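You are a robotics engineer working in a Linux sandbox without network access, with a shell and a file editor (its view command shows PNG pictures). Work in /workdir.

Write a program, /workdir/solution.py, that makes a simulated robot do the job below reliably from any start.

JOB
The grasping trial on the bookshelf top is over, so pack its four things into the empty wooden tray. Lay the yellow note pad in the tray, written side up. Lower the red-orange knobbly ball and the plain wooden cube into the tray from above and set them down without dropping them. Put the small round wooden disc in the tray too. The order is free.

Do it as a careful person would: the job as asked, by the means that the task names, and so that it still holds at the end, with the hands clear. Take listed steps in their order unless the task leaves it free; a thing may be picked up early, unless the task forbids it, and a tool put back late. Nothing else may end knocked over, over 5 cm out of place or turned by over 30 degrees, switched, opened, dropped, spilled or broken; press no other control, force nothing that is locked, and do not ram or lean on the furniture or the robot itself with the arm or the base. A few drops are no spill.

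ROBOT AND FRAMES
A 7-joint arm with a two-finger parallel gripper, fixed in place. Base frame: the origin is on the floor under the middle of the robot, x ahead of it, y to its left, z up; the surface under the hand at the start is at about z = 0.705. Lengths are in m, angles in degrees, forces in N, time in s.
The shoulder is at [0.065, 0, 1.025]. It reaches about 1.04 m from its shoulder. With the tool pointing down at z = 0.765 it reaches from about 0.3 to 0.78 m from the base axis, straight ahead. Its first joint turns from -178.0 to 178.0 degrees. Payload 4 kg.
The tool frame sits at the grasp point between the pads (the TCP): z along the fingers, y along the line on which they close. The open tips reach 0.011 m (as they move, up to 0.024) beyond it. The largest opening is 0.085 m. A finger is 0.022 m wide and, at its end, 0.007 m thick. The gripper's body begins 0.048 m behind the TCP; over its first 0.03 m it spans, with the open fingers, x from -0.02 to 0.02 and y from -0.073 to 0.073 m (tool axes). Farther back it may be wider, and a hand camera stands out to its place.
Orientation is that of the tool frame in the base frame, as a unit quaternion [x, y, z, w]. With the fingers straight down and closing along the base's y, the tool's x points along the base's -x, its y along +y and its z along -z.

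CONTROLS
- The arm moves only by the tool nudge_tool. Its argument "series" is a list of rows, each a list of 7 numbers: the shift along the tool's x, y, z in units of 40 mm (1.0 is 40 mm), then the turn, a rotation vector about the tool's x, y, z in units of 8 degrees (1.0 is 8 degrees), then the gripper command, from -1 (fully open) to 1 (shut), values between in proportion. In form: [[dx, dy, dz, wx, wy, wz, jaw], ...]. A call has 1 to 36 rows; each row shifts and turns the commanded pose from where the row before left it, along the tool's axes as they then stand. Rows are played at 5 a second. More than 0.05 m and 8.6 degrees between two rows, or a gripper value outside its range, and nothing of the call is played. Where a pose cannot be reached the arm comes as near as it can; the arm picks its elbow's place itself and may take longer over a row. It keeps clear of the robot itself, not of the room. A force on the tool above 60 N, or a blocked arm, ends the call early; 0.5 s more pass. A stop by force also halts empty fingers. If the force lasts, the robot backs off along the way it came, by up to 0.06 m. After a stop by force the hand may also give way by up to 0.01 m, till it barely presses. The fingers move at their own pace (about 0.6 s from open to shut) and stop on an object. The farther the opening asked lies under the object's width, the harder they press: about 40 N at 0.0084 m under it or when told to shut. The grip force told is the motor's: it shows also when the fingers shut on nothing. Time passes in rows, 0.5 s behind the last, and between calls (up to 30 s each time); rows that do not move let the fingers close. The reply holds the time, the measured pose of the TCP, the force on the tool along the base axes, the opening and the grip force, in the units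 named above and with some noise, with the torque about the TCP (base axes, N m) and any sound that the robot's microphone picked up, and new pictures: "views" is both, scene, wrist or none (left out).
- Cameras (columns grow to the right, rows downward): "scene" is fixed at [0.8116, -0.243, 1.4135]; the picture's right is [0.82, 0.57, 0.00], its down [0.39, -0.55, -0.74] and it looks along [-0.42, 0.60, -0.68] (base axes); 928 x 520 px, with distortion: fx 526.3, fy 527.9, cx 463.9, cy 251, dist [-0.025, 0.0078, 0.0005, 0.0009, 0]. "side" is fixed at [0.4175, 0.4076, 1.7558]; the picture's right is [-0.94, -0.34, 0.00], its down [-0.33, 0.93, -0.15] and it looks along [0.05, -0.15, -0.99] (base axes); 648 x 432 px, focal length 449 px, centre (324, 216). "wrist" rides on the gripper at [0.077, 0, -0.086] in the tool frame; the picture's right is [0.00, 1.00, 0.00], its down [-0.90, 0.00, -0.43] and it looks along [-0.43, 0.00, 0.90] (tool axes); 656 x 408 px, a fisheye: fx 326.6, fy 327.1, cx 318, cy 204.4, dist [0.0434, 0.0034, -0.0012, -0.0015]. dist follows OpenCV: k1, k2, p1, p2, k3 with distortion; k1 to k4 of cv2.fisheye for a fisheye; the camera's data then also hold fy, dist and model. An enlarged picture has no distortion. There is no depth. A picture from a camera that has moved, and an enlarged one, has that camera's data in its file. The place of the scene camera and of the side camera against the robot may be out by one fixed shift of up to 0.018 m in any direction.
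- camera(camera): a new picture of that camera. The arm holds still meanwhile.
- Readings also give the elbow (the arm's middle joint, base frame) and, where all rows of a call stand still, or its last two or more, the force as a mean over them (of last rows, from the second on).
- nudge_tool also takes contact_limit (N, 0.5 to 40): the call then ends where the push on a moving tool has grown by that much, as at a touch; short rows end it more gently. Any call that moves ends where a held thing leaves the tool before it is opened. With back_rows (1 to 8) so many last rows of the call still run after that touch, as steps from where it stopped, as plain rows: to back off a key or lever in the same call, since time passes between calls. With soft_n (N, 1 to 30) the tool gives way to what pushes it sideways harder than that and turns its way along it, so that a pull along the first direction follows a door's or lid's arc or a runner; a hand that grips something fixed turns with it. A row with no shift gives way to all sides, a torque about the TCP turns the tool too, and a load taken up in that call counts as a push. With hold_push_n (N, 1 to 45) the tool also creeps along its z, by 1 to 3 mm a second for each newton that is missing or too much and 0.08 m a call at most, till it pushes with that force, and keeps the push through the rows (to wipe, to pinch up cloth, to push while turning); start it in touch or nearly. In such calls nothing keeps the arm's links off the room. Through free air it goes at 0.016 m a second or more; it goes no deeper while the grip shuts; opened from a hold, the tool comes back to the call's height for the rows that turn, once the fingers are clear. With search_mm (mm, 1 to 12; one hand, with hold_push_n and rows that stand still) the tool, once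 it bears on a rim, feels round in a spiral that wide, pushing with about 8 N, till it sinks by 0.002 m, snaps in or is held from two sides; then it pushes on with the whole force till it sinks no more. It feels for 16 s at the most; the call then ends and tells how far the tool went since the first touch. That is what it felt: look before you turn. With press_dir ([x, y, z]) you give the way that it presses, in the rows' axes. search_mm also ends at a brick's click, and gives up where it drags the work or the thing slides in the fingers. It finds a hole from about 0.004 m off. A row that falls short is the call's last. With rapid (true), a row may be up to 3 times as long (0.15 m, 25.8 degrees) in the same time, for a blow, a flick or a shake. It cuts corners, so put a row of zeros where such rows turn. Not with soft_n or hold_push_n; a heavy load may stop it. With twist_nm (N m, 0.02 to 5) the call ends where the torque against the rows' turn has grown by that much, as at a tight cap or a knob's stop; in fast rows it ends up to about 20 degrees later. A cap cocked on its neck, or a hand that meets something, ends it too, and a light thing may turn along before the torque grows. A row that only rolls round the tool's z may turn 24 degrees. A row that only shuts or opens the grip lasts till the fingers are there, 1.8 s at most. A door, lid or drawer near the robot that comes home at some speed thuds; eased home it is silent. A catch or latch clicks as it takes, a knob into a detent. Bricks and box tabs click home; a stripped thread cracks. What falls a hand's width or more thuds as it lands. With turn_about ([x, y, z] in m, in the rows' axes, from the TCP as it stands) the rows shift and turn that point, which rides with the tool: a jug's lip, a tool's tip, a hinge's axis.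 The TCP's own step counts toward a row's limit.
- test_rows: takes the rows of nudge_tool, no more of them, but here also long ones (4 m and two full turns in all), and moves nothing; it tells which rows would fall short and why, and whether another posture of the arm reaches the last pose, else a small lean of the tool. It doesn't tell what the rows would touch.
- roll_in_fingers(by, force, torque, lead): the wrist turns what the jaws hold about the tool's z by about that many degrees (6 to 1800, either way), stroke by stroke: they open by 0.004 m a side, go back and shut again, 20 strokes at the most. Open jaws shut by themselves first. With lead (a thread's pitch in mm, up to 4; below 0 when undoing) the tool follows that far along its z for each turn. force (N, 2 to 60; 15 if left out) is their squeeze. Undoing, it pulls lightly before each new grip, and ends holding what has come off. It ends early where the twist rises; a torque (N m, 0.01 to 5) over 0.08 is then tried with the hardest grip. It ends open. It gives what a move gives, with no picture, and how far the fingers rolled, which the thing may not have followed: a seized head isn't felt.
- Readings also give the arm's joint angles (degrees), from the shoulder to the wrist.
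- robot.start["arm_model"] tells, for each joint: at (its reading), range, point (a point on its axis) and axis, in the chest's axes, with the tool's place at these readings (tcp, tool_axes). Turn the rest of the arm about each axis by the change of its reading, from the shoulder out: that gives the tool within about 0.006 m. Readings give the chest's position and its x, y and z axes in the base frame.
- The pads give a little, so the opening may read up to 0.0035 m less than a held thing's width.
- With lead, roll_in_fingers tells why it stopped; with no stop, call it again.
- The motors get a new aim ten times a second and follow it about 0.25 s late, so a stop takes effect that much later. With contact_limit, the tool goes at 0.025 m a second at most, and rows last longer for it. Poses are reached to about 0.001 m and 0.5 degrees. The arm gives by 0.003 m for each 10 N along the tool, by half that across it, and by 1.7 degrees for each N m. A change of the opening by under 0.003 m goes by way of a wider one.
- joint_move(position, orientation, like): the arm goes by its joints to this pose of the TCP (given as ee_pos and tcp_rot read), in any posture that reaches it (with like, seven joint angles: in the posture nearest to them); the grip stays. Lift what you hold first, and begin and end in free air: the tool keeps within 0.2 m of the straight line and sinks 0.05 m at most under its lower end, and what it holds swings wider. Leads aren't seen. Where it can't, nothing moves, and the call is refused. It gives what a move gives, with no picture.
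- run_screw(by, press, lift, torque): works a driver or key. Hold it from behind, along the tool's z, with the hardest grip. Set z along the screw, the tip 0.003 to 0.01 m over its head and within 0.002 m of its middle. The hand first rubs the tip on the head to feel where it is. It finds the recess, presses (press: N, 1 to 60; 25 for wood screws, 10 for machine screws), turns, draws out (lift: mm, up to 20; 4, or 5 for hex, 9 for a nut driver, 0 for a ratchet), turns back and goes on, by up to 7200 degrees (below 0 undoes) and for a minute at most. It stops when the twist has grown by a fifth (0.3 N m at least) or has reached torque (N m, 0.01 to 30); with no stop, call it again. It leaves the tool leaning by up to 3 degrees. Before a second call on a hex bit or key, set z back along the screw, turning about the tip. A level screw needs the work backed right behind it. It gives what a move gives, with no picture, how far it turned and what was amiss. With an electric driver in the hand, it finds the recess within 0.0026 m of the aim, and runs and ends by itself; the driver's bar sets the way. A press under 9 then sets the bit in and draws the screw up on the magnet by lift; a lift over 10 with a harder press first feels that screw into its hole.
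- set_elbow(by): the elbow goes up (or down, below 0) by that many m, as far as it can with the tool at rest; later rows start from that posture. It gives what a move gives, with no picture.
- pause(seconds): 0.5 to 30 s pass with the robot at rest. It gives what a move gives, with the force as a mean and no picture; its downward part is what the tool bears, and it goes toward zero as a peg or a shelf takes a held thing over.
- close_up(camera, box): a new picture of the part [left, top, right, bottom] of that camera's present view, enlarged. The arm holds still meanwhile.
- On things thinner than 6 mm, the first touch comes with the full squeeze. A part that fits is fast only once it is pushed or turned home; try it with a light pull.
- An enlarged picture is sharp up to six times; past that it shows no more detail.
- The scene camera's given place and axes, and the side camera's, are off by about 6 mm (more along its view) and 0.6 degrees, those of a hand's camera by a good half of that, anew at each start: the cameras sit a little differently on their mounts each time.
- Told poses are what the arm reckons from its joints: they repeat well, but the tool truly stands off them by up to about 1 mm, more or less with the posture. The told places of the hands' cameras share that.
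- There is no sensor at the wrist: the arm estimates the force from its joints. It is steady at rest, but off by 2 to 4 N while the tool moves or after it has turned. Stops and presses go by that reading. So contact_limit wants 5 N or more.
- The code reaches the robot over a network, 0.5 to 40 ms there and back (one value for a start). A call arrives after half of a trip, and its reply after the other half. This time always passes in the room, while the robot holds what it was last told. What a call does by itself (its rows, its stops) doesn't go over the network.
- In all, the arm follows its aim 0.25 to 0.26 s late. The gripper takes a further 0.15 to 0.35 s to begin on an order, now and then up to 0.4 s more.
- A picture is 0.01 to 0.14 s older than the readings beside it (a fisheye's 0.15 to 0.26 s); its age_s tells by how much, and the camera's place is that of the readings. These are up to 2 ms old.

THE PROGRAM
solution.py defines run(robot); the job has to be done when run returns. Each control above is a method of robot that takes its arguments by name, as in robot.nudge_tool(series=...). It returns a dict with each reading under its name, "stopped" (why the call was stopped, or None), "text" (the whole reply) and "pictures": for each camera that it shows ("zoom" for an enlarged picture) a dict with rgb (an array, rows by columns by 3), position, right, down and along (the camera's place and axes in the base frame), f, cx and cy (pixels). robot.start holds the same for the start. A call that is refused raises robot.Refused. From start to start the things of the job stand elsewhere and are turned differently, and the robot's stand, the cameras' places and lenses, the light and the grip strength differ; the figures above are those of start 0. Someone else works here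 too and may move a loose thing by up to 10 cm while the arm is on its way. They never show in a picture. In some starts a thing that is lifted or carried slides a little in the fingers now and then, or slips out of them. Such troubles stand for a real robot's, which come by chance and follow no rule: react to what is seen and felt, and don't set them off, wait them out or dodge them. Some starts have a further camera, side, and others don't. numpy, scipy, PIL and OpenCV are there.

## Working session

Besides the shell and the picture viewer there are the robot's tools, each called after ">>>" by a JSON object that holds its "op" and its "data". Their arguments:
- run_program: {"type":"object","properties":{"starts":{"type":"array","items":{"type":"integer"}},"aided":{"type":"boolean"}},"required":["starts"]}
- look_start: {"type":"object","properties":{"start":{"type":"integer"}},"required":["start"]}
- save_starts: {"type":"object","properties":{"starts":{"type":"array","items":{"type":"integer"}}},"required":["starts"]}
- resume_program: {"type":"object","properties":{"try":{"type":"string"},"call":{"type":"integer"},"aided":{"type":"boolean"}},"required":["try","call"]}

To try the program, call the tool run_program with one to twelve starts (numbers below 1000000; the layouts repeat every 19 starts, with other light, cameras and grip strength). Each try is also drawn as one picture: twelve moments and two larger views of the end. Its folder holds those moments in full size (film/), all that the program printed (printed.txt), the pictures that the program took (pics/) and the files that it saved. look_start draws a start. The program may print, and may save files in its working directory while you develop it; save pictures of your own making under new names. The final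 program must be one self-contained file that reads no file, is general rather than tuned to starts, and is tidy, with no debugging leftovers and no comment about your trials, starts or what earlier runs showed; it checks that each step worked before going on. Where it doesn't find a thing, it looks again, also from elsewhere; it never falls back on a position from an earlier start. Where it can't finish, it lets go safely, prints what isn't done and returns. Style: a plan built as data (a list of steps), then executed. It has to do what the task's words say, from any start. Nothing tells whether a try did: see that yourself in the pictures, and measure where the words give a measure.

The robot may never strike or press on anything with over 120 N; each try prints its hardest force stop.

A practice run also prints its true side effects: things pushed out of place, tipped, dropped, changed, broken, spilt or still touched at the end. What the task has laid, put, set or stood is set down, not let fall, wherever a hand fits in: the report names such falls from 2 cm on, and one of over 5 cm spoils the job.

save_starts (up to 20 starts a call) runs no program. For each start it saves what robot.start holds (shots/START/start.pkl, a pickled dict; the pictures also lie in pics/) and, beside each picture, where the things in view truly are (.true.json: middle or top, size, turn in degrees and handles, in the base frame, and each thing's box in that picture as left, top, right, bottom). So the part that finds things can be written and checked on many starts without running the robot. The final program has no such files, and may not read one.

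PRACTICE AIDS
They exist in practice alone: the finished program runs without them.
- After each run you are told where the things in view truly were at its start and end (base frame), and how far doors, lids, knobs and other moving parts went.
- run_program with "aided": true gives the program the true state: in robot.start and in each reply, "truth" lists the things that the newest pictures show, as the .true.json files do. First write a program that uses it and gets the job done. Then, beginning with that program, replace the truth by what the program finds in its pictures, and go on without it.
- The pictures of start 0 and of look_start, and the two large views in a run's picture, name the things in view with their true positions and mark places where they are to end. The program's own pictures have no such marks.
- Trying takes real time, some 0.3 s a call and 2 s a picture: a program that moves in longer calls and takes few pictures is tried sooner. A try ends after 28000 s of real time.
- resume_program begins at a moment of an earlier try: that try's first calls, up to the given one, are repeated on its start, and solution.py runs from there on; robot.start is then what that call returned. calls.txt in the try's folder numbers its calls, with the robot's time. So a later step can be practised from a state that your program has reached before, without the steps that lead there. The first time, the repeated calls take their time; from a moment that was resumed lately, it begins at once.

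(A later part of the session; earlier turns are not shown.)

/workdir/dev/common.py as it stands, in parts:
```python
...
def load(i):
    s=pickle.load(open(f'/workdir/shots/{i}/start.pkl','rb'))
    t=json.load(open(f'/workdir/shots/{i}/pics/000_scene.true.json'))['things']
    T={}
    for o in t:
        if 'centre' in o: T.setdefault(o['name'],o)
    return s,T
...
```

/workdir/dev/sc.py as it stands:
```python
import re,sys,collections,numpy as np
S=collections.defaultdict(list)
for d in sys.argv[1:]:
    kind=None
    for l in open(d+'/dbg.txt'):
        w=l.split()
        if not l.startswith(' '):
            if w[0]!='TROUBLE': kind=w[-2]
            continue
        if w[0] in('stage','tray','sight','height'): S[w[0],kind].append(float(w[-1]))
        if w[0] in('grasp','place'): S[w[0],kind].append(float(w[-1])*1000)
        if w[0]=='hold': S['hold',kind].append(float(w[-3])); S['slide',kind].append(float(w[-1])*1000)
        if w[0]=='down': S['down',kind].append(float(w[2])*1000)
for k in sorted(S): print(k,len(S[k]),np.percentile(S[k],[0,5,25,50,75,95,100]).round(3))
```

>>> {"op": "run_program", "data": {"starts": [2011,2012,2013,2014,2015,2016,2017,2018,31415,27182,777001,999999]}}

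```text
start 2011: the program ran to its end; ended at 173 s after 121 calls; force stops 0; side effects: none; picture: runs/011_start2011/film.png
truly, at the start (base frame, m): note pad middle [0.593, -0.022, 0.71], turned 162.0 degrees; block tray top [0.423, 0.54, 0.71], turned -57.0 degrees; knobbly ball middle [0.242, 0.425, 0.736]; wooden cube middle [0.305, 0.342, 0.73], turned 123.0 degrees; wooden disc middle [0.375, 0.289, 0.716], turned -129.0 degrees; block tray middle [0.423, 0.54, 0.722], turned -57.0 degrees; joystick middle [0.73, -0.11, 0.793], turned to -0.0 degrees (shut -20.0, open 20.0); axis sketch middle [0.481, 0.124, 0.705], its own corners [[0.394, 0.137, 0.705], [0.496, 0.038, 0.705], [0.567, 0.111, 0.705], [0.466, 0.21, 0.705]], 100% lying open; barrel plug middle [0.643, 0.066, 0.71], turned -94.0 degrees; controller power button middle [0.757, -0.038, 0.751], slid to -0.0 (shut 0.0, open 0.002); adapter lead middle [0.647, 0.137, 0.71]; controller auto button middle [0.773, -0.05, 0.751], slid to -0.0 (shut 0.0, open 0.002); joystick controller middle [0.753, -0.077, 0.734], turned -36.0 degrees; controller zero button middle [0.789, -0.062, 0.751], slid to -0.0 (shut 0.0, open 0.002)
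truly, at the end (base frame, m): note pad middle [0.418, 0.477, 0.716], turned -147.0 degrees; block tray top [0.423, 0.54, 0.71], turned -57.0 degrees; knobbly ball middle [0.425, 0.609, 0.742]; wooden cube middle [0.493, 0.516, 0.736], turned 123.0 degrees; wooden disc middle [0.355, 0.564, 0.722], turned -66.0 degrees; block tray middle [0.423, 0.54, 0.722], turned -57.0 degrees; board marker middle [0.502, 0.683, 1.217], turned 45.0 degrees; square peg middle [0.044, 0.62, 0.742], turned -55.0 degrees; power adapter middle [0.661, 0.261, 0.716], turned -19.0 degrees; marker cap middle [0.46, 0.725, 1.217], turned 45.0 degrees; marker cap middle [0.637, 0.532, 1.217], turned 45.0 degrees; board marker middle [0.633, 0.569, 1.217], turned -135.0 degrees; axis sketch middle [0.481, 0.124, 0.705], its own corners [[0.394, 0.137, 0.705], [0.496, 0.038, 0.705], [0.567, 0.111, 0.705], [0.466, 0.21, 0.705]], 100% lying open; power adapter cord middle [0.691, 0.478, 0.584]; marker cap middle [0.669, 0.533, 1.217], turned -135.0 degrees; board marker middle [0.678, 0.49, 1.217], turned 45.0 degrees
truly, parts that move: joystick turns from -20 (shut) to 20 (open) degrees: -0 at the start, -0 to -0 on the way, -0 at the end; controller power button slides from 0 (shut) to 2 (open) mm: -0 at the start, -0 to -0 on the way, -0 at the end; controller auto button slides from 0 (shut) to 2 (open) mm: -0 at the start, -0 to -0 on the way, -0 at the end; controller zero button slides from 0 (shut) to 2 (open) mm: -0 at the start, -0 to -0 on the way, -0 at the end; supply power button slides from 0 (shut) to 2 (open) mm: -0 at the start, -0 to -0 on the way, -0 at the end
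All four things are in the tray.
cpu 30.6

start 2012: the program ran to its end; ended at 172 s after 121 calls; force stops 0; side effects: none; picture: runs/011_start2012/film.png
truly, at the start (base frame, m): note pad middle [0.539, 0.047, 0.71], turned 124.0 degrees; block tray top [0.395, 0.551, 0.71], turned -45.0 degrees; knobbly ball middle [0.207, 0.46, 0.736]; wooden cube middle [0.165, 0.398, 0.73], turned -121.0 degrees; wooden disc middle [0.391, 0.248, 0.716], turned -92.0 degrees; block tray middle [0.395, 0.551, 0.722], turned -45.0 degrees; square peg middle [0.095, 0.569, 0.742], turned -55.0 degrees; square peg middle [0.017, 0.605, 0.742], turned -25.0 degrees; book middle [0.241, 0.424, 0.573], turned -45.0 degrees; peg board middle [-0.117, 0.711, 0.722], turned -45.0 degrees; book middle [0.244, 0.425, 0.556], turned -44.0 degrees
truly, at the end (base frame, m): note pad middle [0.403, 0.487, 0.716], turned 135.0 degrees; block tray top [0.395, 0.551, 0.71], turned -45.0 degrees; knobbly ball middle [0.384, 0.617, 0.742]; wooden cube middle [0.467, 0.542, 0.736], turned -135.0 degrees; wooden disc middle [0.323, 0.56, 0.722], turned -62.0 degrees; block tray middle [0.395, 0.551, 0.722], turned -45.0 degrees; square peg middle [0.095, 0.569, 0.742], turned -55.0 degrees; book middle [0.241, 0.424, 0.573], turned -45.0 degrees; book middle [0.244, 0.425, 0.556], turned -44.0 degrees; power adapter middle [0.625, 0.296, 0.716], turned -19.0 degrees; book middle [0.237, 0.42, 0.533], turned -45.0 degrees; square peg middle [0.017, 0.605, 0.742], turned -25.0 degrees; axis sketch middle [0.445, 0.159, 0.705], its own corners [[0.359, 0.172, 0.705], [0.46, 0.073, 0.705], [0.532, 0.146, 0.705], [0.43, 0.245, 0.705]], 100% lying open; book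 middle [0.235, 0.417, 0.505], turned -44.0 degrees; power adapter cord middle [0.656, 0.513, 0.584]; board marker middle [0.643, 0.525, 1.217], turned 45.0 degrees
truly, parts that move: joystick turns from -20 (shut) to 20 (open) degrees: -0 at the start, -0 to -0 on the way, -0 at the end; controller power button slides from 0 (shut) to 2 (open) mm: -0 at the start, -0 to -0 on the way, -0 at the end; controller auto button slides from 0 (shut) to 2 (open) mm: -0 at the start, -0 to -0 on the way, -0 at the end; supply power button slides from 0 (shut) to 2 (open) mm: -0 at the start, -0 to -0 on the way, -0 at the end; controller zero button slides from 0 (shut) to 2 (open) mm: -0 at the start, -0 to -0 on the way, -0 at the end
All four things are in the tray.
cpu 30.0

start 2013: the program ran to its end; ended at 164 s after 113 calls; force stops 0; side effects: none; picture: runs/011_start2013/film.png
truly, at the start (base frame, m): note pad middle [0.585, 0.063, 0.71], turned -43.0 degrees; block tray top [0.4, 0.559, 0.71], turned -48.0 degrees; knobbly ball middle [0.277, 0.46, 0.736]; wooden cube middle [0.315, 0.344, 0.73], turned -78.0 degrees; wooden disc middle [0.522, 0.364, 0.716], turned -33.0 degrees; block tray middle [0.4, 0.559, 0.722], turned -48.0 degrees; axis sketch middle [0.516, 0.159, 0.705], its own corners [[0.43, 0.172, 0.705], [0.531, 0.073, 0.705], [0.602, 0.147, 0.705], [0.501, 0.245, 0.705]], 100% lying open; barrel plug middle [0.678, 0.101, 0.71], turned -94.0 degrees; joystick middle [0.765, -0.074, 0.793], turned to -0.0 degrees (shut -20.0, open 20.0); adapter lead middle [0.683, 0.172, 0.71]; controller power button middle [0.792, -0.003, 0.751], slid to -0.0 (shut 0.0, open 0.002); controller auto button middle [0.808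, -0.015, 0.751], slid to -0.0 (shut 0.0, open 0.002); joystick controller middle [0.788, -0.042, 0.734], turned -36.0 degrees; controller zero button middle [0.824, -0.026, 0.751], slid to -0.0 (shut 0.0, open 0.002); power adapter middle [0.696, 0.296, 0.716], turned -19.0 degrees; power supply box middle [0.8, 0.222, 0.731], turned -33.0 degrees
truly, at the end (base frame, m): note pad middle [0.406, 0.495, 0.716], turned -48.0 degrees; block tray top [0.4, 0.559, 0.71], turned -48.0 degrees; knobbly ball middle [0.388, 0.619, 0.742]; wooden cube middle [0.472, 0.548, 0.736], turned -48.0 degrees; wooden disc middle [0.329, 0.571, 0.722], turned -6.0 degrees; block tray middle [0.4, 0.559, 0.722], turned -48.0 degrees; book middle [0.317, 0.426, 0.633], turned -44.0 degrees; book middle [0.319, 0.428, 0.6], turned -45.0 degrees; book middle [0.312, 0.424, 0.573], turned -45.0 degrees; book middle [0.315, 0.425, 0.556], turned -44.0 degrees; book middle [0.308, 0.42, 0.533], turned -45.0 degrees; book middle [0.306, 0.417, 0.505], turned -44.0 degrees; board marker middle [0.537, 0.719, 1.217], turned 45.0 degrees; square peg middle [-0.009, 0.5, 0.742], turned -55.0 degrees; marker cap middle [0.496, 0.76, 1.217], turned 45.0 degrees; book middle [0.308, 0.419, 0.484], turned -45.0 degrees
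truly, parts that move: joystick turns from -20 (shut) to 20 (open) degrees: -0 at the start, -0 to -0 on the way, -0 at the end; controller power button slides from 0 (shut) to 2 (open) mm: -0 at the start, -0 to -0 on the way, -0 at the end; controller auto button slides from 0 (shut) to 2 (open) mm: -0 at the start, -0 to -0 on the way, -0 at the end; controller zero button slides from 0 (shut) to 2 (open) mm: -0 at the start, -0 to -0 on the way, -0 at the end; supply power button slides from 0 (shut) to 2 (open) mm: -0 at the start, -0 to -0 on the way, -0 at the end
All four things are in the tray.
cpu 26.6

start 2014: the program ran to its end; ended at 178 s after 123 calls; force stops 0; side effects: none; picture: runs/011_start2014/film.png
truly, at the start (base frame, m): note pad middle [0.63, 0.093, 0.71], turned -91.0 degrees; block tray top [0.489, 0.6, 0.71], turned 49.0 degrees; knobbly ball middle [0.313, 0.495, 0.736]; wooden cube middle [0.383, 0.431, 0.73], turned 90.0 degrees; wooden disc middle [0.592, 0.272, 0.716], turned -93.0 degrees; block tray middle [0.489, 0.6, 0.722], turned 49.0 degrees; square peg middle [0.054, 0.563, 0.742], turned -55.0 degrees; square peg middle [-0.024, 0.598, 0.742], turned -25.0 degrees
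truly, at the end (base frame, m): note pad middle [0.487, 0.536, 0.716], turned 49.0 degrees; block tray top [0.489, 0.6, 0.71], turned 49.0 degrees; knobbly ball middle [0.49, 0.651, 0.742]; wooden cube middle [0.553, 0.621, 0.736], turned 48.0 degrees; wooden disc middle [0.424, 0.583, 0.722], turned -74.0 degrees; block tray middle [0.489, 0.6, 0.722], turned 49.0 degrees; power adapter middle [0.731, 0.331, 0.716], turned -19.0 degrees; axis sketch middle [0.551, 0.194, 0.705], its own corners [[0.465, 0.207, 0.705], [0.566, 0.108, 0.705], [0.638, 0.182, 0.705], [0.536, 0.28, 0.705]], 100% lying open; square peg middle [0.054, 0.563, 0.742], turned -55.0 degrees; board marker middle [0.573, 0.754, 1.217], turned 45.0 degrees; book middle [0.539, 0.257, 0.568], turned -50.0 degrees; power adapter cord middle [0.762, 0.548, 0.584]; marker cap middle [0.708, 0.602, 1.217], turned 45.0 degrees; marker cap middle [0.531, 0.795, 1.217], turned 45.0 degrees; board marker middle [0.704, 0.64, 1.217], turned -135.0 degrees
truly, parts that move: joystick turns from -20 (shut) to 20 (open) degrees: -0 at the start, -0 to -0 on the way, -0 at the end; controller power button slides from 0 (shut) to 2 (open) mm: -0 at the start, -0 to -0 on the way, -0 at the end; controller auto button slides from 0 (shut) to 2 (open) mm: -0 at the start, -0 to -0 on the way, -0 at the end; controller zero button slides from 0 (shut) to 2 (open) mm: -0 at the start, -0 to -0 on the way, -0 at the end; supply power button slides from 0 (shut) to 2 (open) mm: -0 at the start, -0 to -0 on the way, -0 at the end
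All four things are in the tray.
cpu 32.2

start 2015: the program ran to its end; ended at 172 s after 117 calls; force stops 0; side effects: none; picture: runs/011_start2015/film.png
truly, at the start (base frame, m): note pad middle [0.556, 0.011, 0.71], turned 84.0 degrees; block tray top [0.403, 0.562, 0.71], turned -157.0 degrees; knobbly ball middle [0.242, 0.425, 0.736]; wooden cube middle [0.431, 0.252, 0.73], turned -168.0 degrees; wooden disc middle [0.539, 0.362, 0.716], turned -125.0 degrees; block tray middle [0.403, 0.562, 0.722], turned -157.0 degrees; square peg middle [0.124, 0.541, 0.742], turned -55.0 degrees; square peg middle [0.046, 0.576, 0.742], turned -25.0 degrees
truly, at the end (base frame, m): note pad middle [0.37, 0.508, 0.716], turned -157.0 degrees; block tray top [0.403, 0.562, 0.71], turned -157.0 degrees; knobbly ball middle [0.432, 0.618, 0.742]; wooden cube middle [0.472, 0.544, 0.736], turned -68.0 degrees; wooden disc middle [0.332, 0.582, 0.722], turned -87.0 degrees; block tray middle [0.403, 0.562, 0.722], turned -157.0 degrees; square peg middle [0.124, 0.541, 0.742], turned -55.0 degrees; square peg middle [0.046, 0.576, 0.742], turned -25.0 degrees; board marker middle [0.502, 0.683, 1.217], turned 45.0 degrees; board marker middle [0.633, 0.569, 1.217], turned -135.0 degrees; marker cap middle [0.637, 0.532, 1.217], turned 45.0 degrees; power adapter middle [0.661, 0.261, 0.716], turned -19.0 degrees; marker cap middle [0.669, 0.533, 1.217], turned -135.0 degrees; power adapter cord middle [0.691, 0.478, 0.584]; board marker middle [0.678, 0.49, 1.217], turned 45.0 degrees; axis sketch middle [0.481, 0.124, 0.705], its own corners [[0.394, 0.137, 0.705], [0.496, 0.038, 0.705], [0.567, 0.111, 0.705], [0.466, 0.21, 0.705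]], 100% lying open
truly, parts that move: joystick turns from -20 (shut) to 20 (open) degrees: -0 at the start, -0 to -0 on the way, -0 at the end; controller power button slides from 0 (shut) to 2 (open) mm: -0 at the start, -0 to -0 on the way, -0 at the end; controller auto button slides from 0 (shut) to 2 (open) mm: -0 at the start, -0 to -0 on the way, -0 at the end; supply power button slides from 0 (shut) to 2 (open) mm: -0 at the start, -0 to -0 on the way, -0 at the end; controller zero button slides from 0 (shut) to 2 (open) mm: -0 at the start, -0 to -0 on the way, -0 at the end
All four things are in the tray.
cpu 28.7

start 2016: the program ran to its end; ended at 175 s after 119 calls; force stops 0; side effects: none; picture: runs/011_start2016/film.png
truly, at the start (base frame, m): note pad middle [0.677, -0.008, 0.71], turned -128.0 degrees; block tray top [0.466, 0.551, 0.71], turned -45.0 degrees; knobbly ball middle [0.277, 0.46, 0.736]; wooden cube middle [0.414, 0.23, 0.73], turned -45.0 degrees; wooden disc middle [0.499, 0.322, 0.716], turned 122.0 degrees; block tray middle [0.466, 0.551, 0.722], turned -45.0 degrees; square peg middle [0.077, 0.586, 0.742], turned -55.0 degrees; square peg middle [-0.001, 0.622, 0.742], turned -25.0 degrees
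truly, at the end (base frame, m): note pad middle [0.475, 0.486, 0.716], turned 135.0 degrees; block tray top [0.466, 0.551, 0.71], turned -45.0 degrees; knobbly ball middle [0.453, 0.618, 0.742]; wooden cube middle [0.538, 0.542, 0.736], turned -45.0 degrees; wooden disc middle [0.396, 0.559, 0.722], turned 137.0 degrees; block tray middle [0.466, 0.551, 0.722], turned -45.0 degrees; power adapter middle [0.696, 0.296, 0.716], turned -19.0 degrees; square peg middle [0.077, 0.586, 0.742], turned -55.0 degrees; axis sketch middle [0.516, 0.159, 0.705], its own corners [[0.43, 0.172, 0.705], [0.531, 0.073, 0.705], [0.602, 0.146, 0.705], [0.501, 0.245, 0.705]], 100% lying open; marker cap middle [0.672, 0.567, 1.217], turned 45.0 degrees; board marker middle [0.669, 0.604, 1.217], turned -135.0 degrees; power adapter cord middle [0.727, 0.513, 0.584]; book middle [0.503, 0.222, 0.568], turned -50.0 degrees; book middle [0.484, 0.228, 0.548], turned -45.0 degrees; marker cap middle [0.705, 0.568, 1.217], turned -135.0 degrees; power adapter plug middle [0.721, 0.605, 0.56], turned -45.0 degrees
truly, parts that move: joystick turns from -20 (shut) to 20 (open) degrees: -0 at the start, -0 to -0 on the way, -0 at the end; controller power button slides from 0 (shut) to 2 (open) mm: -0 at the start, -0 to -0 on the way, -0 at the end; controller auto button slides from 0 (shut) to 2 (open) mm: -0 at the start, -0 to -0 on the way, -0 at the end; controller zero button slides from 0 (shut) to 2 (open) mm: -0 at the start, -0 to -0 on the way, -0 at the end; supply power button slides from 0 (shut) to 2 (open) mm: -0 at the start, -0 to -0 on the way, -0 at the end
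All four things are in the tray.
cpu 29.2

start 2017: the program ran to its end; ended at 189 s after 127 calls; force stops 0; side effects: none; picture: runs/011_start2017/film.png
truly, at the start (base frame, m): note pad middle [0.576, 0.059, 0.71], turned -37.0 degrees; block tray top [0.413, 0.638, 0.71], turned 111.0 degrees; knobbly ball middle [0.242, 0.495, 0.736]; wooden cube middle [0.355, 0.291, 0.73], turned 103.0 degrees; wooden disc middle [0.528, 0.373, 0.716], turned -155.0 degrees; block tray middle [0.413, 0.638, 0.722], turned 111.0 degrees; axis sketch middle [0.481, 0.194, 0.705], its own corners [[0.394, 0.207, 0.705], [0.496, 0.108, 0.705], [0.567, 0.182, 0.705], [0.466, 0.28, 0.705]], 100% lying open; adapter lead middle [0.647, 0.207, 0.71]; barrel plug middle [0.643, 0.136, 0.71], turned -94.0 degrees; power adapter middle [0.661, 0.331, 0.716], turned -19.0 degrees; joystick middle [0.73, -0.039, 0.793], turned to -0.0 degrees (shut -20.0, open 20.0); power supply box middle [0.765, 0.257, 0.731], turned -33.0 degrees; controller power button middle [0.757, 0.032, 0.751], slid to -0.0 (shut 0.0, open 0.002); controller auto button middle [0.773, 0.021, 0.751], slid to -0.0 (shut 0.0, open 0.002); joystick controller middle [0.753, -0.007, 0.734], turned -36.0 degrees; controller zero button middle [0.789, 0.009, 0.751], slid to -0.0 (shut 0.0, open 0.002)
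truly, at the end (base frame, m): note pad middle [0.396, 0.577, 0.716], turned 21.0 degrees; block tray top [0.413, 0.638, 0.71], turned 112.0 degrees; knobbly ball middle [0.428, 0.704, 0.742]; wooden cube middle [0.353, 0.667, 0.736], turned 111.0 degrees; wooden disc middle [0.475, 0.602, 0.722], turned -149.0 degrees; block tray middle [0.413, 0.638, 0.722], turned 112.0 degrees; square peg middle [0.052, 0.683, 0.742], turned -55.0 degrees; board marker middle [0.502, 0.754, 1.217], turned 45.0 degrees; power adapter middle [0.661, 0.331, 0.716], turned -19.0 degrees; marker cap middle [0.461, 0.795, 1.217], turned 45.0 degrees; axis sketch middle [0.481, 0.194, 0.705], its own corners [[0.394, 0.207, 0.705], [0.496, 0.108, 0.705], [0.567, 0.182, 0.705], [0.466, 0.28, 0.705]], 100% lying open; board marker middle [0.633, 0.64, 1.217], turned -135.0 degrees; marker cap middle [0.637, 0.602, 1.217], turned 45.0 degrees; power adapter cord middle [0.691, 0.548, 0.584]; power adapter plug middle [0.686, 0.64, 0.56], turned -45.0 degrees; square peg middle [-0.025, 0.718, 0.742], turned -25.0 degrees
truly, parts that move: joystick turns from -20 (shut) to 20 (open) degrees: -0 at the start, -0 to -0 on the way, -0 at the end; controller power button slides from 0 (shut) to 2 (open) mm: -0 at the start, -0 to -0 on the way, -0 at the end; controller auto button slides from 0 (shut) to 2 (open) mm: -0 at the start, -0 to -0 on the way, -0 at the end; controller zero button slides from 0 (shut) to 2 (open) mm: -0 at the start, -0 to -0 on the way, -0 at the end; supply power button slides from 0 (shut) to 2 (open) mm: -0 at the start, -0 to -0 on the way, -0 at the end
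All four things are in the tray.
cpu 32.1

start 2018: the program ran to its end; ended at 180 s after 123 calls; force stops 0; side effects: none; picture: runs/011_start2018/film.png
truly, at the start (base frame, m): note pad middle [0.593, 0.081, 0.71], turned 135.0 degrees; block tray top [0.427, 0.61, 0.71], turned 54.0 degrees; knobbly ball middle [0.242, 0.495, 0.736]; wooden cube middle [0.336, 0.41, 0.73], turned 155.0 degrees; wooden disc middle [0.582, 0.451, 0.716], turned -163.0 degrees; block tray middle [0.427, 0.61, 0.722], turned 54.0 degrees; axis sketch middle [0.481, 0.195, 0.705], its own corners [[0.394, 0.207, 0.705], [0.496, 0.109, 0.705], [0.567, 0.182, 0.705], [0.466, 0.281, 0.705]], 100% lying open; adapter lead middle [0.647, 0.208, 0.71]; power adapter middle [0.661, 0.331, 0.716], turned -19.0 degrees; barrel plug middle [0.643, 0.137, 0.71], turned -94.0 degrees; power supply box middle [0.765, 0.257, 0.731], turned -33.0 degrees; board marker middle [0.678, 0.561, 1.217], turned 45.0 degrees; marker cap middle [0.637, 0.602, 1.217], turned 45.0 degrees; book middle [0.468, 0.258, 0.568], turned -50.0 degrees; marker cap middle [0.669, 0.604, 1.217], turned -135.0 degrees
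truly, at the end (base frame, m): note pad middle [0.428, 0.547, 0.716], turned -126.0 degrees; block tray top [0.427, 0.61, 0.71], turned 54.0 degrees; knobbly ball middle [0.417, 0.666, 0.742]; wooden cube middle [0.487, 0.637, 0.736], turned 143.0 degrees; wooden disc middle [0.356, 0.593, 0.722], turned -95.0 degrees; block tray middle [0.427, 0.61, 0.722], turned 54.0 degrees; power adapter middle [0.661, 0.331, 0.716], turned -19.0 degrees; axis sketch middle [0.481, 0.195, 0.705], its own corners [[0.394, 0.207, 0.705], [0.496, 0.109, 0.705], [0.567, 0.182, 0.705], [0.466, 0.281, 0.705]], 100% lying open; marker cap middle [0.637, 0.602, 1.217], turned 45.0 degrees; board marker middle [0.633, 0.64, 1.217], turned -135.0 degrees; power adapter cord middle [0.691, 0.549, 0.584]; marker cap middle [0.669, 0.604, 1.217], turned -135.0 degrees; power adapter plug middle [0.685, 0.641, 0.56], turned -45.0 degrees; book middle [0.468, 0.258, 0.568], turned -50.0 degrees; board marker middle [0.678, 0.561, 1.217], turned 45.0 degrees
truly, parts that move: joystick turns from -20 (shut) to 20 (open) degrees: -0 at the start, -0 to -0 on the way, -0 at the end; controller power button slides from 0 (shut) to 2 (open) mm: -0 at the start, -0 to -0 on the way, -0 at the end; controller auto button slides from 0 (shut) to 2 (open) mm: -0 at the start, -0 to -0 on the way, -0 at the end; controller zero button slides from 0 (shut) to 2 (open) mm: -0 at the start, -0 to -0 on the way, -0 at the end; supply power button slides from 0 (shut) to 2 (open) mm: -0 at the start, -0 to -0 on the way, -0 at the end
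All four things are in the tray.
cpu 32.2

start 31415: the program ran to its end; ended at 185 s after 125 calls; force stops 0; side effects: none; picture: runs/011_start31415/film.png
truly, at the start (base frame, m): note pad middle [0.549, 0.099, 0.71], turned -43.0 degrees; block tray top [0.408, 0.637, 0.71], turned 58.0 degrees; knobbly ball middle [0.242, 0.495, 0.736]; wooden cube middle [0.289, 0.395, 0.73], turned 46.0 degrees; wooden disc middle [0.586, 0.408, 0.716], turned -133.0 degrees; block tray middle [0.408, 0.637, 0.722], turned 58.0 degrees; axis sketch middle [0.481, 0.195, 0.705], its own corners [[0.394, 0.207, 0.705], [0.496, 0.109, 0.705], [0.567, 0.182, 0.705], [0.466, 0.281, 0.705]], 100% lying open
truly, at the end (base frame, m): note pad middle [0.415, 0.565, 0.716], turned -122.0 degrees; block tray top [0.408, 0.637, 0.71], turned 58.0 degrees; knobbly ball middle [0.389, 0.684, 0.742]; wooden cube middle [0.467, 0.673, 0.736], turned 59.0 degrees; wooden disc middle [0.343, 0.617, 0.722], turned -60.0 degrees; block tray middle [0.408, 0.637, 0.722], turned 58.0 degrees; square peg middle [0.1, 0.68, 0.742], turned -55.0 degrees; book middle [0.276, 0.459, 0.573], turned -45.0 degrees; book middle [0.279, 0.46, 0.556], turned -44.0 degrees; book middle [0.273, 0.455, 0.533], turned -45.0 degrees; square peg middle [0.022, 0.716, 0.742], turned -25.0 degrees; board marker middle [0.502, 0.754, 1.217], turned 45.0 degrees; book middle [0.271, 0.452, 0.505], turned -44.0 degrees; power adapter middle [0.661, 0.331, 0.716], turned -19.0 degrees; book middle [0.273, 0.454, 0.484], turned -45.0 degrees; board marker middle [0.633, 0.64, 1.217], turned -135.0 degrees
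truly, parts that move: joystick turns from -20 (shut) to 20 (open) degrees: -0 at the start, -0 to -0 on the way, -0 at the end; controller power button slides from 0 (shut) to 2 (open) mm: -0 at the start, -0 to -0 on the way, -0 at the end; controller auto button slides from 0 (shut) to 2 (open) mm: -0 at the start, -0 to -0 on the way, -0 at the end; controller zero button slides from 0 (shut) to 2 (open) mm: -0 at the start, -0 to -0 on the way, -0 at the end; supply power button slides from 0 (shut) to 2 (open) mm: -0 at the start, -0 to -0 on the way, -0 at the end
All four things are in the tray.
cpu 32.3

start 27182: the program ran to its end; ended at 175 s after 119 calls; force stops 0; side effects: none; picture: runs/011_start27182/film.png
truly, at the start (base frame, m): note pad middle [0.629, 0.012, 0.71], turned 65.0 degrees; block tray top [0.433, 0.538, 0.71], turned -53.0 degrees; knobbly ball middle [0.277, 0.46, 0.736]; wooden cube middle [0.414, 0.22, 0.73], turned 102.0 degrees; wooden disc middle [0.363, 0.383, 0.716], turned -22.0 degrees; block tray middle [0.433, 0.538, 0.722], turned -53.0 degrees; square peg middle [0.058, 0.567, 0.742], turned -55.0 degrees
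truly, at the end (base frame, m): note pad middle [0.432, 0.475, 0.716], turned 127.0 degrees; block tray top [0.433, 0.538, 0.71], turned -53.0 degrees; knobbly ball middle [0.432, 0.602, 0.742]; wooden cube middle [0.503, 0.52, 0.736], turned 37.0 degrees; wooden disc middle [0.362, 0.556, 0.722], turned -15.0 degrees; block tray middle [0.433, 0.538, 0.722], turned -53.0 degrees; square peg middle [0.058, 0.567, 0.742], turned -55.0 degrees; power adapter middle [0.696, 0.296, 0.716], turned -19.0 degrees; axis sketch middle [0.516, 0.159, 0.705], its own corners [[0.43, 0.172, 0.705], [0.531, 0.073, 0.705], [0.602, 0.147, 0.705], [0.501, 0.245, 0.705]], 100% lying open; board marker middle [0.537, 0.719, 1.217], turned 45.0 degrees; marker cap middle [0.672, 0.567, 1.217], turned 45.0 degrees; board marker middle [0.668, 0.604, 1.217], turned -135.0 degrees; power adapter cord middle [0.727, 0.513, 0.584]
truly, parts that move: joystick turns from -20 (shut) to 20 (open) degrees: -0 at the start, -0 to -0 on the way, -0 at the end; controller power button slides from 0 (shut) to 2 (open) mm: -0 at the start, -0 to -0 on the way, -0 at the end; controller auto button slides from 0 (shut) to 2 (open) mm: -0 at the start, -0 to -0 on the way, -0 at the end; controller zero button slides from 0 (shut) to 2 (open) mm: -0 at the start, -0 to -0 on the way, -0 at the end; supply power button slides from 0 (shut) to 2 (open) mm: -0 at the start, -0 to -0 on the way, -0 at the end
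All four things are in the tray.
cpu 29.8

start 777001: the program ran to its end; ended at 179 s after 121 calls; force stops 0; side effects: none; picture: runs/011_start777001/film.png
truly, at the start (base frame, m): note pad middle [0.611, 0.023, 0.71], turned 42.0 degrees; block tray top [0.464, 0.602, 0.71], turned 119.0 degrees; knobbly ball middle [0.277, 0.46, 0.736]; wooden cube middle [0.306, 0.329, 0.73], turned 109.0 degrees; wooden disc middle [0.527, 0.345, 0.716], turned -54.0 degrees; block tray middle [0.464, 0.602, 0.722], turned 119.0 degrees; square peg middle [0.139, 0.596, 0.742], turned -55.0 degrees; square peg middle [0.061, 0.631, 0.742], turned -25.0 degrees
truly, at the end (base frame, m): note pad middle [0.454, 0.54, 0.716], turned 29.0 degrees; block tray top [0.464, 0.602, 0.71], turned 119.0 degrees; knobbly ball middle [0.468, 0.672, 0.742]; wooden cube middle [0.525, 0.571, 0.736], turned 119.0 degrees; wooden disc middle [0.398, 0.63, 0.722], turned -40.0 degrees; block tray middle [0.464, 0.602, 0.722], turned 119.0 degrees; square peg middle [0.139, 0.596, 0.742], turned -55.0 degrees; book middle [0.308, 0.42, 0.533], turned -45.0 degrees; square peg middle [0.061, 0.631, 0.742], turned -25.0 degrees; power adapter middle [0.696, 0.296, 0.716], turned -19.0 degrees; board marker middle [0.537, 0.719, 1.217], turned 45.0 degrees; book middle [0.306, 0.417, 0.505], turned -44.0 degrees; marker cap middle [0.496, 0.76, 1.217], turned 45.0 degrees; board marker middle [0.668, 0.604, 1.217], turned -135.0 degrees; marker cap middle [0.672, 0.567, 1.217], turned 45.0 degrees; axis sketch middle [0.516, 0.159, 0.705], its own corners [[0.43, 0.172, 0.705], [0.531, 0.073, 0.705], [0.602, 0.147, 0.705], [0.501, 0.245, 0.705]], 100%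 lying open
truly, parts that move: joystick turns from -20 (shut) to 20 (open) degrees: -0 at the start, -0 to -0 on the way, -0 at the end; controller power button slides from 0 (shut) to 2 (open) mm: -0 at the start, -0 to -0 on the way, -0 at the end; controller auto button slides from 0 (shut) to 2 (open) mm: -0 at the start, -0 to -0 on the way, -0 at the end; controller zero button slides from 0 (shut) to 2 (open) mm: -0 at the start, -0 to -0 on the way, -0 at the end; supply power button slides from 0 (shut) to 2 (open) mm: -0 at the start, -0 to -0 on the way, -0 at the end
All four things are in the tray.
cpu 30.5

start 999999: the program ran to its end; ended at 183 s after 121 calls; force stops 0; side effects: none; picture: runs/011_start999999/film.png
truly, at the start (base frame, m): note pad middle [0.558, 0.009, 0.71], turned -125.0 degrees; block tray top [0.35, 0.593, 0.71], turned 126.0 degrees; knobbly ball middle [0.207, 0.46, 0.736]; wooden cube middle [0.228, 0.351, 0.73], turned -36.0 degrees; wooden disc middle [0.399, 0.25, 0.716], turned 134.0 degrees; block tray middle [0.35, 0.593, 0.722], turned 126.0 degrees; board marker middle [0.467, 0.719, 1.217], turned 45.0 degrees; marker cap middle [0.425, 0.76, 1.217], turned 45.0 degrees
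truly, at the end (base frame, m): note pad middle [0.349, 0.528, 0.716], turned -54.0 degrees; block tray top [0.35, 0.593, 0.71], turned 126.0 degrees; knobbly ball middle [0.348, 0.662, 0.742]; wooden cube middle [0.421, 0.573, 0.736], turned -54.0 degrees; wooden disc middle [0.281, 0.612, 0.722], turned -99.0 degrees; block tray middle [0.35, 0.593, 0.722], turned 126.0 degrees; square peg middle [0.099, 0.679, 0.742], turned -55.0 degrees; square peg middle [0.021, 0.714, 0.742], turned -25.0 degrees; book middle [0.237, 0.42, 0.533], turned -45.0 degrees; board marker middle [0.467, 0.719, 1.217], turned 45.0 degrees; marker cap middle [0.425, 0.76, 1.217], turned 45.0 degrees; book middle [0.235, 0.417, 0.505], turned -44.0 degrees; power adapter middle [0.625, 0.296, 0.716], turned -19.0 degrees; book middle [0.237, 0.419, 0.484], turned -45.0 degrees; axis sketch middle [0.445, 0.159, 0.705], its own corners [[0.359, 0.172, 0.705], [0.46, 0.073, 0.705], [0.532, 0.146, 0.705], [0.43, 0.245, 0.705]], 100% lying open
truly, parts that move: joystick turns from -20 (shut) to 20 (open) degrees: -0 at the start, -0 to -0 on the way, -0 at the end; controller power button slides from 0 (shut) to 2 (open) mm: -0 at the start, -0 to -0 on the way, -0 at the end; controller auto button slides from 0 (shut) to 2 (open) mm: -0 at the start, -0 to -0 on the way, -0 at the end; controller zero button slides from 0 (shut) to 2 (open) mm: -0 at the start, -0 to -0 on the way, -0 at the end; supply power button slides from 0 (shut) to 2 (open) mm: -0 at the start, -0 to -0 on the way, -0 at the end
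All four things are in the tray.
cpu 31.2
```

```bash
cd /workdir/dev; mkdir -p old2; cp p*.py old2/; python3 sc.py ../runs/011_* | grep -v "sight\|stage"; for d in ../runs/011_*; do ls $d/pics | grep -c side; done | tr '\n' ' '; cat > t_force.py <<'E'
import pickle,sys,numpy as np
for d in sys.argv[1:]:
    L=pickle.load(open(d+'/log.pkl','rb')); o=[]; snd=[]
    for n,k,r in L:
        if r.get('stopped'): o.append(round(float(np.linalg.norm(r['contact_force'])),1))
        snd+=[l for l in r['text'].split('\n') if 'sound' in l or 'heard' in l or 'thud' in l]
    print(d[8:],o,max(r.get('gripper_force',0) for n,k,r in L),round(max(abs(r['joint angles'][2]) for n,k,r in L[1:] if 'joint angles' in r)),snd)
E
python3 t_force.py ../runs/011_*
```

```text
('down', 'ball') 12 [2.5   2.555 2.675 2.95  3.3   3.635 3.8  ]
('down', 'cube') 12 [-2.4   -1.135 -0.1    0.05   0.125  0.38   0.6  ]
('down', 'disc') 12 [-0.9   -0.515 -0.1    0.1    0.125  0.245  0.3  ]
('down', 'pad') 12 [-0.3   -0.19   0.     0.2    0.625  0.7    0.7  ]
('grasp', 'ball') 12 [23.    25.805 38.225 50.35  59.925 77.72  90.7  ]
('grasp', 'cube') 12 [ 10.8    12.01   23.5    27.95   55.825 117.27  123.1  ]
('grasp', 'disc') 12 [12.4   12.62  16.375 24.35  49.425 78.015 94.9  ]
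('grasp', 'pad') 12 [20.6   20.875 23.775 53.65  67.225 74.56  75.   ]
('height', 'ball') 12 [0.055 0.055 0.055 0.06  0.08  0.095 0.097]
('height', 'cube') 12 [0.055 0.055 0.055 0.055 0.055 0.076 0.082]
('height', 'disc') 12 [0.055 0.055 0.055 0.055 0.058 0.078 0.089]
('height', 'pad') 12 [0.055 0.055 0.055 0.055 0.055 0.086 0.106]
('hold', 'ball') 48 [0.91  0.914 0.95  0.98  0.99  0.99  0.99 ]
('hold', 'cube') 48 [0.38  0.597 0.68  0.745 0.81  0.85  0.9  ]
('hold', 'disc') 48 [0.61  0.674 0.768 0.85  0.88  0.92  0.93 ]
('hold', 'pad') 48 [0.84  0.884 0.938 0.95  0.96  0.966 0.97 ]
('place', 'ball') 36 [10.4   10.4   11.    11.9   12.925 18.2   18.2  ]
('place', 'cube') 36 [13.9   13.9   14.95  18.55  19.275 19.9   19.9  ]
('place', 'disc') 36 [11.6   11.6   12.575 15.4   17.125 17.5   17.5  ]
('place', 'pad') 36 [10.4   10.4   15.375 15.55  15.825 16.1   16.1  ]
('slide', 'ball') 48 [0.3   0.335 0.575 0.8   1.1   1.63  2.5  ]
('slide', 'cube') 48 [ 0.2    0.3    0.5    0.7    0.9    5.005 10.7  ]
('slide', 'disc') 48 [ 0.1    0.2    0.3    0.6    0.8    7.875 22.2  ]
('slide', 'pad') 48 [0.1   0.2   0.3   0.4   0.5   0.765 0.8  ]
('tray', 'ball') 24 [0.84  0.842 0.88  0.88  0.903 0.93  0.96 ]
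('tray', 'cube') 24 [0.71  0.773 0.818 0.85  0.872 0.918 0.92 ]
('tray', 'disc') 24 [0.84  0.852 0.87  0.89  0.91  0.93  0.94 ]
('tray', 'pad') 24 [0.85  0.882 0.92  0.95  0.96  0.97  0.98 ]
2 2 2 2 2 2 4 2 2 2 2 2 011_start2011 [1.7, 1.6, 4.6, 2.1] 35.2 16 []
011_start2012 [2.9, 1.3, 1.9, 4.0] 42.3 14 []
011_start2013 [1.5, 1.1, 1.0, 1.9] 34.5 15 []
011_start2014 [1.6, 1.4, 1.3, 3.1] 36.4 33 []
011_start2015 [2.1, 1.8, 1.2, 1.8] 39.3 22 []
011_start2016 [1.5, 2.1, 1.5, 3.3] 29.7 25 []
011_start2017 [1.9, 3.0, 1.8, 2.2] 32.4 21 []
011_start2018 [1.3, 1.9, 1.9, 2.6] 33.4 27 []
011_start27182 [1.8, 1.2, 0.4, 1.9] 34.3 17 []
011_start31415 [2.9, 2.2, 1.2, 4.4] 41.5 28 []
011_start777001 [1.2, 0.4, 1.6, 1.7] 45.4 10 []
011_start999999 [2.2, 1.3, 1.1, 3.0] 31.5 29 []
```

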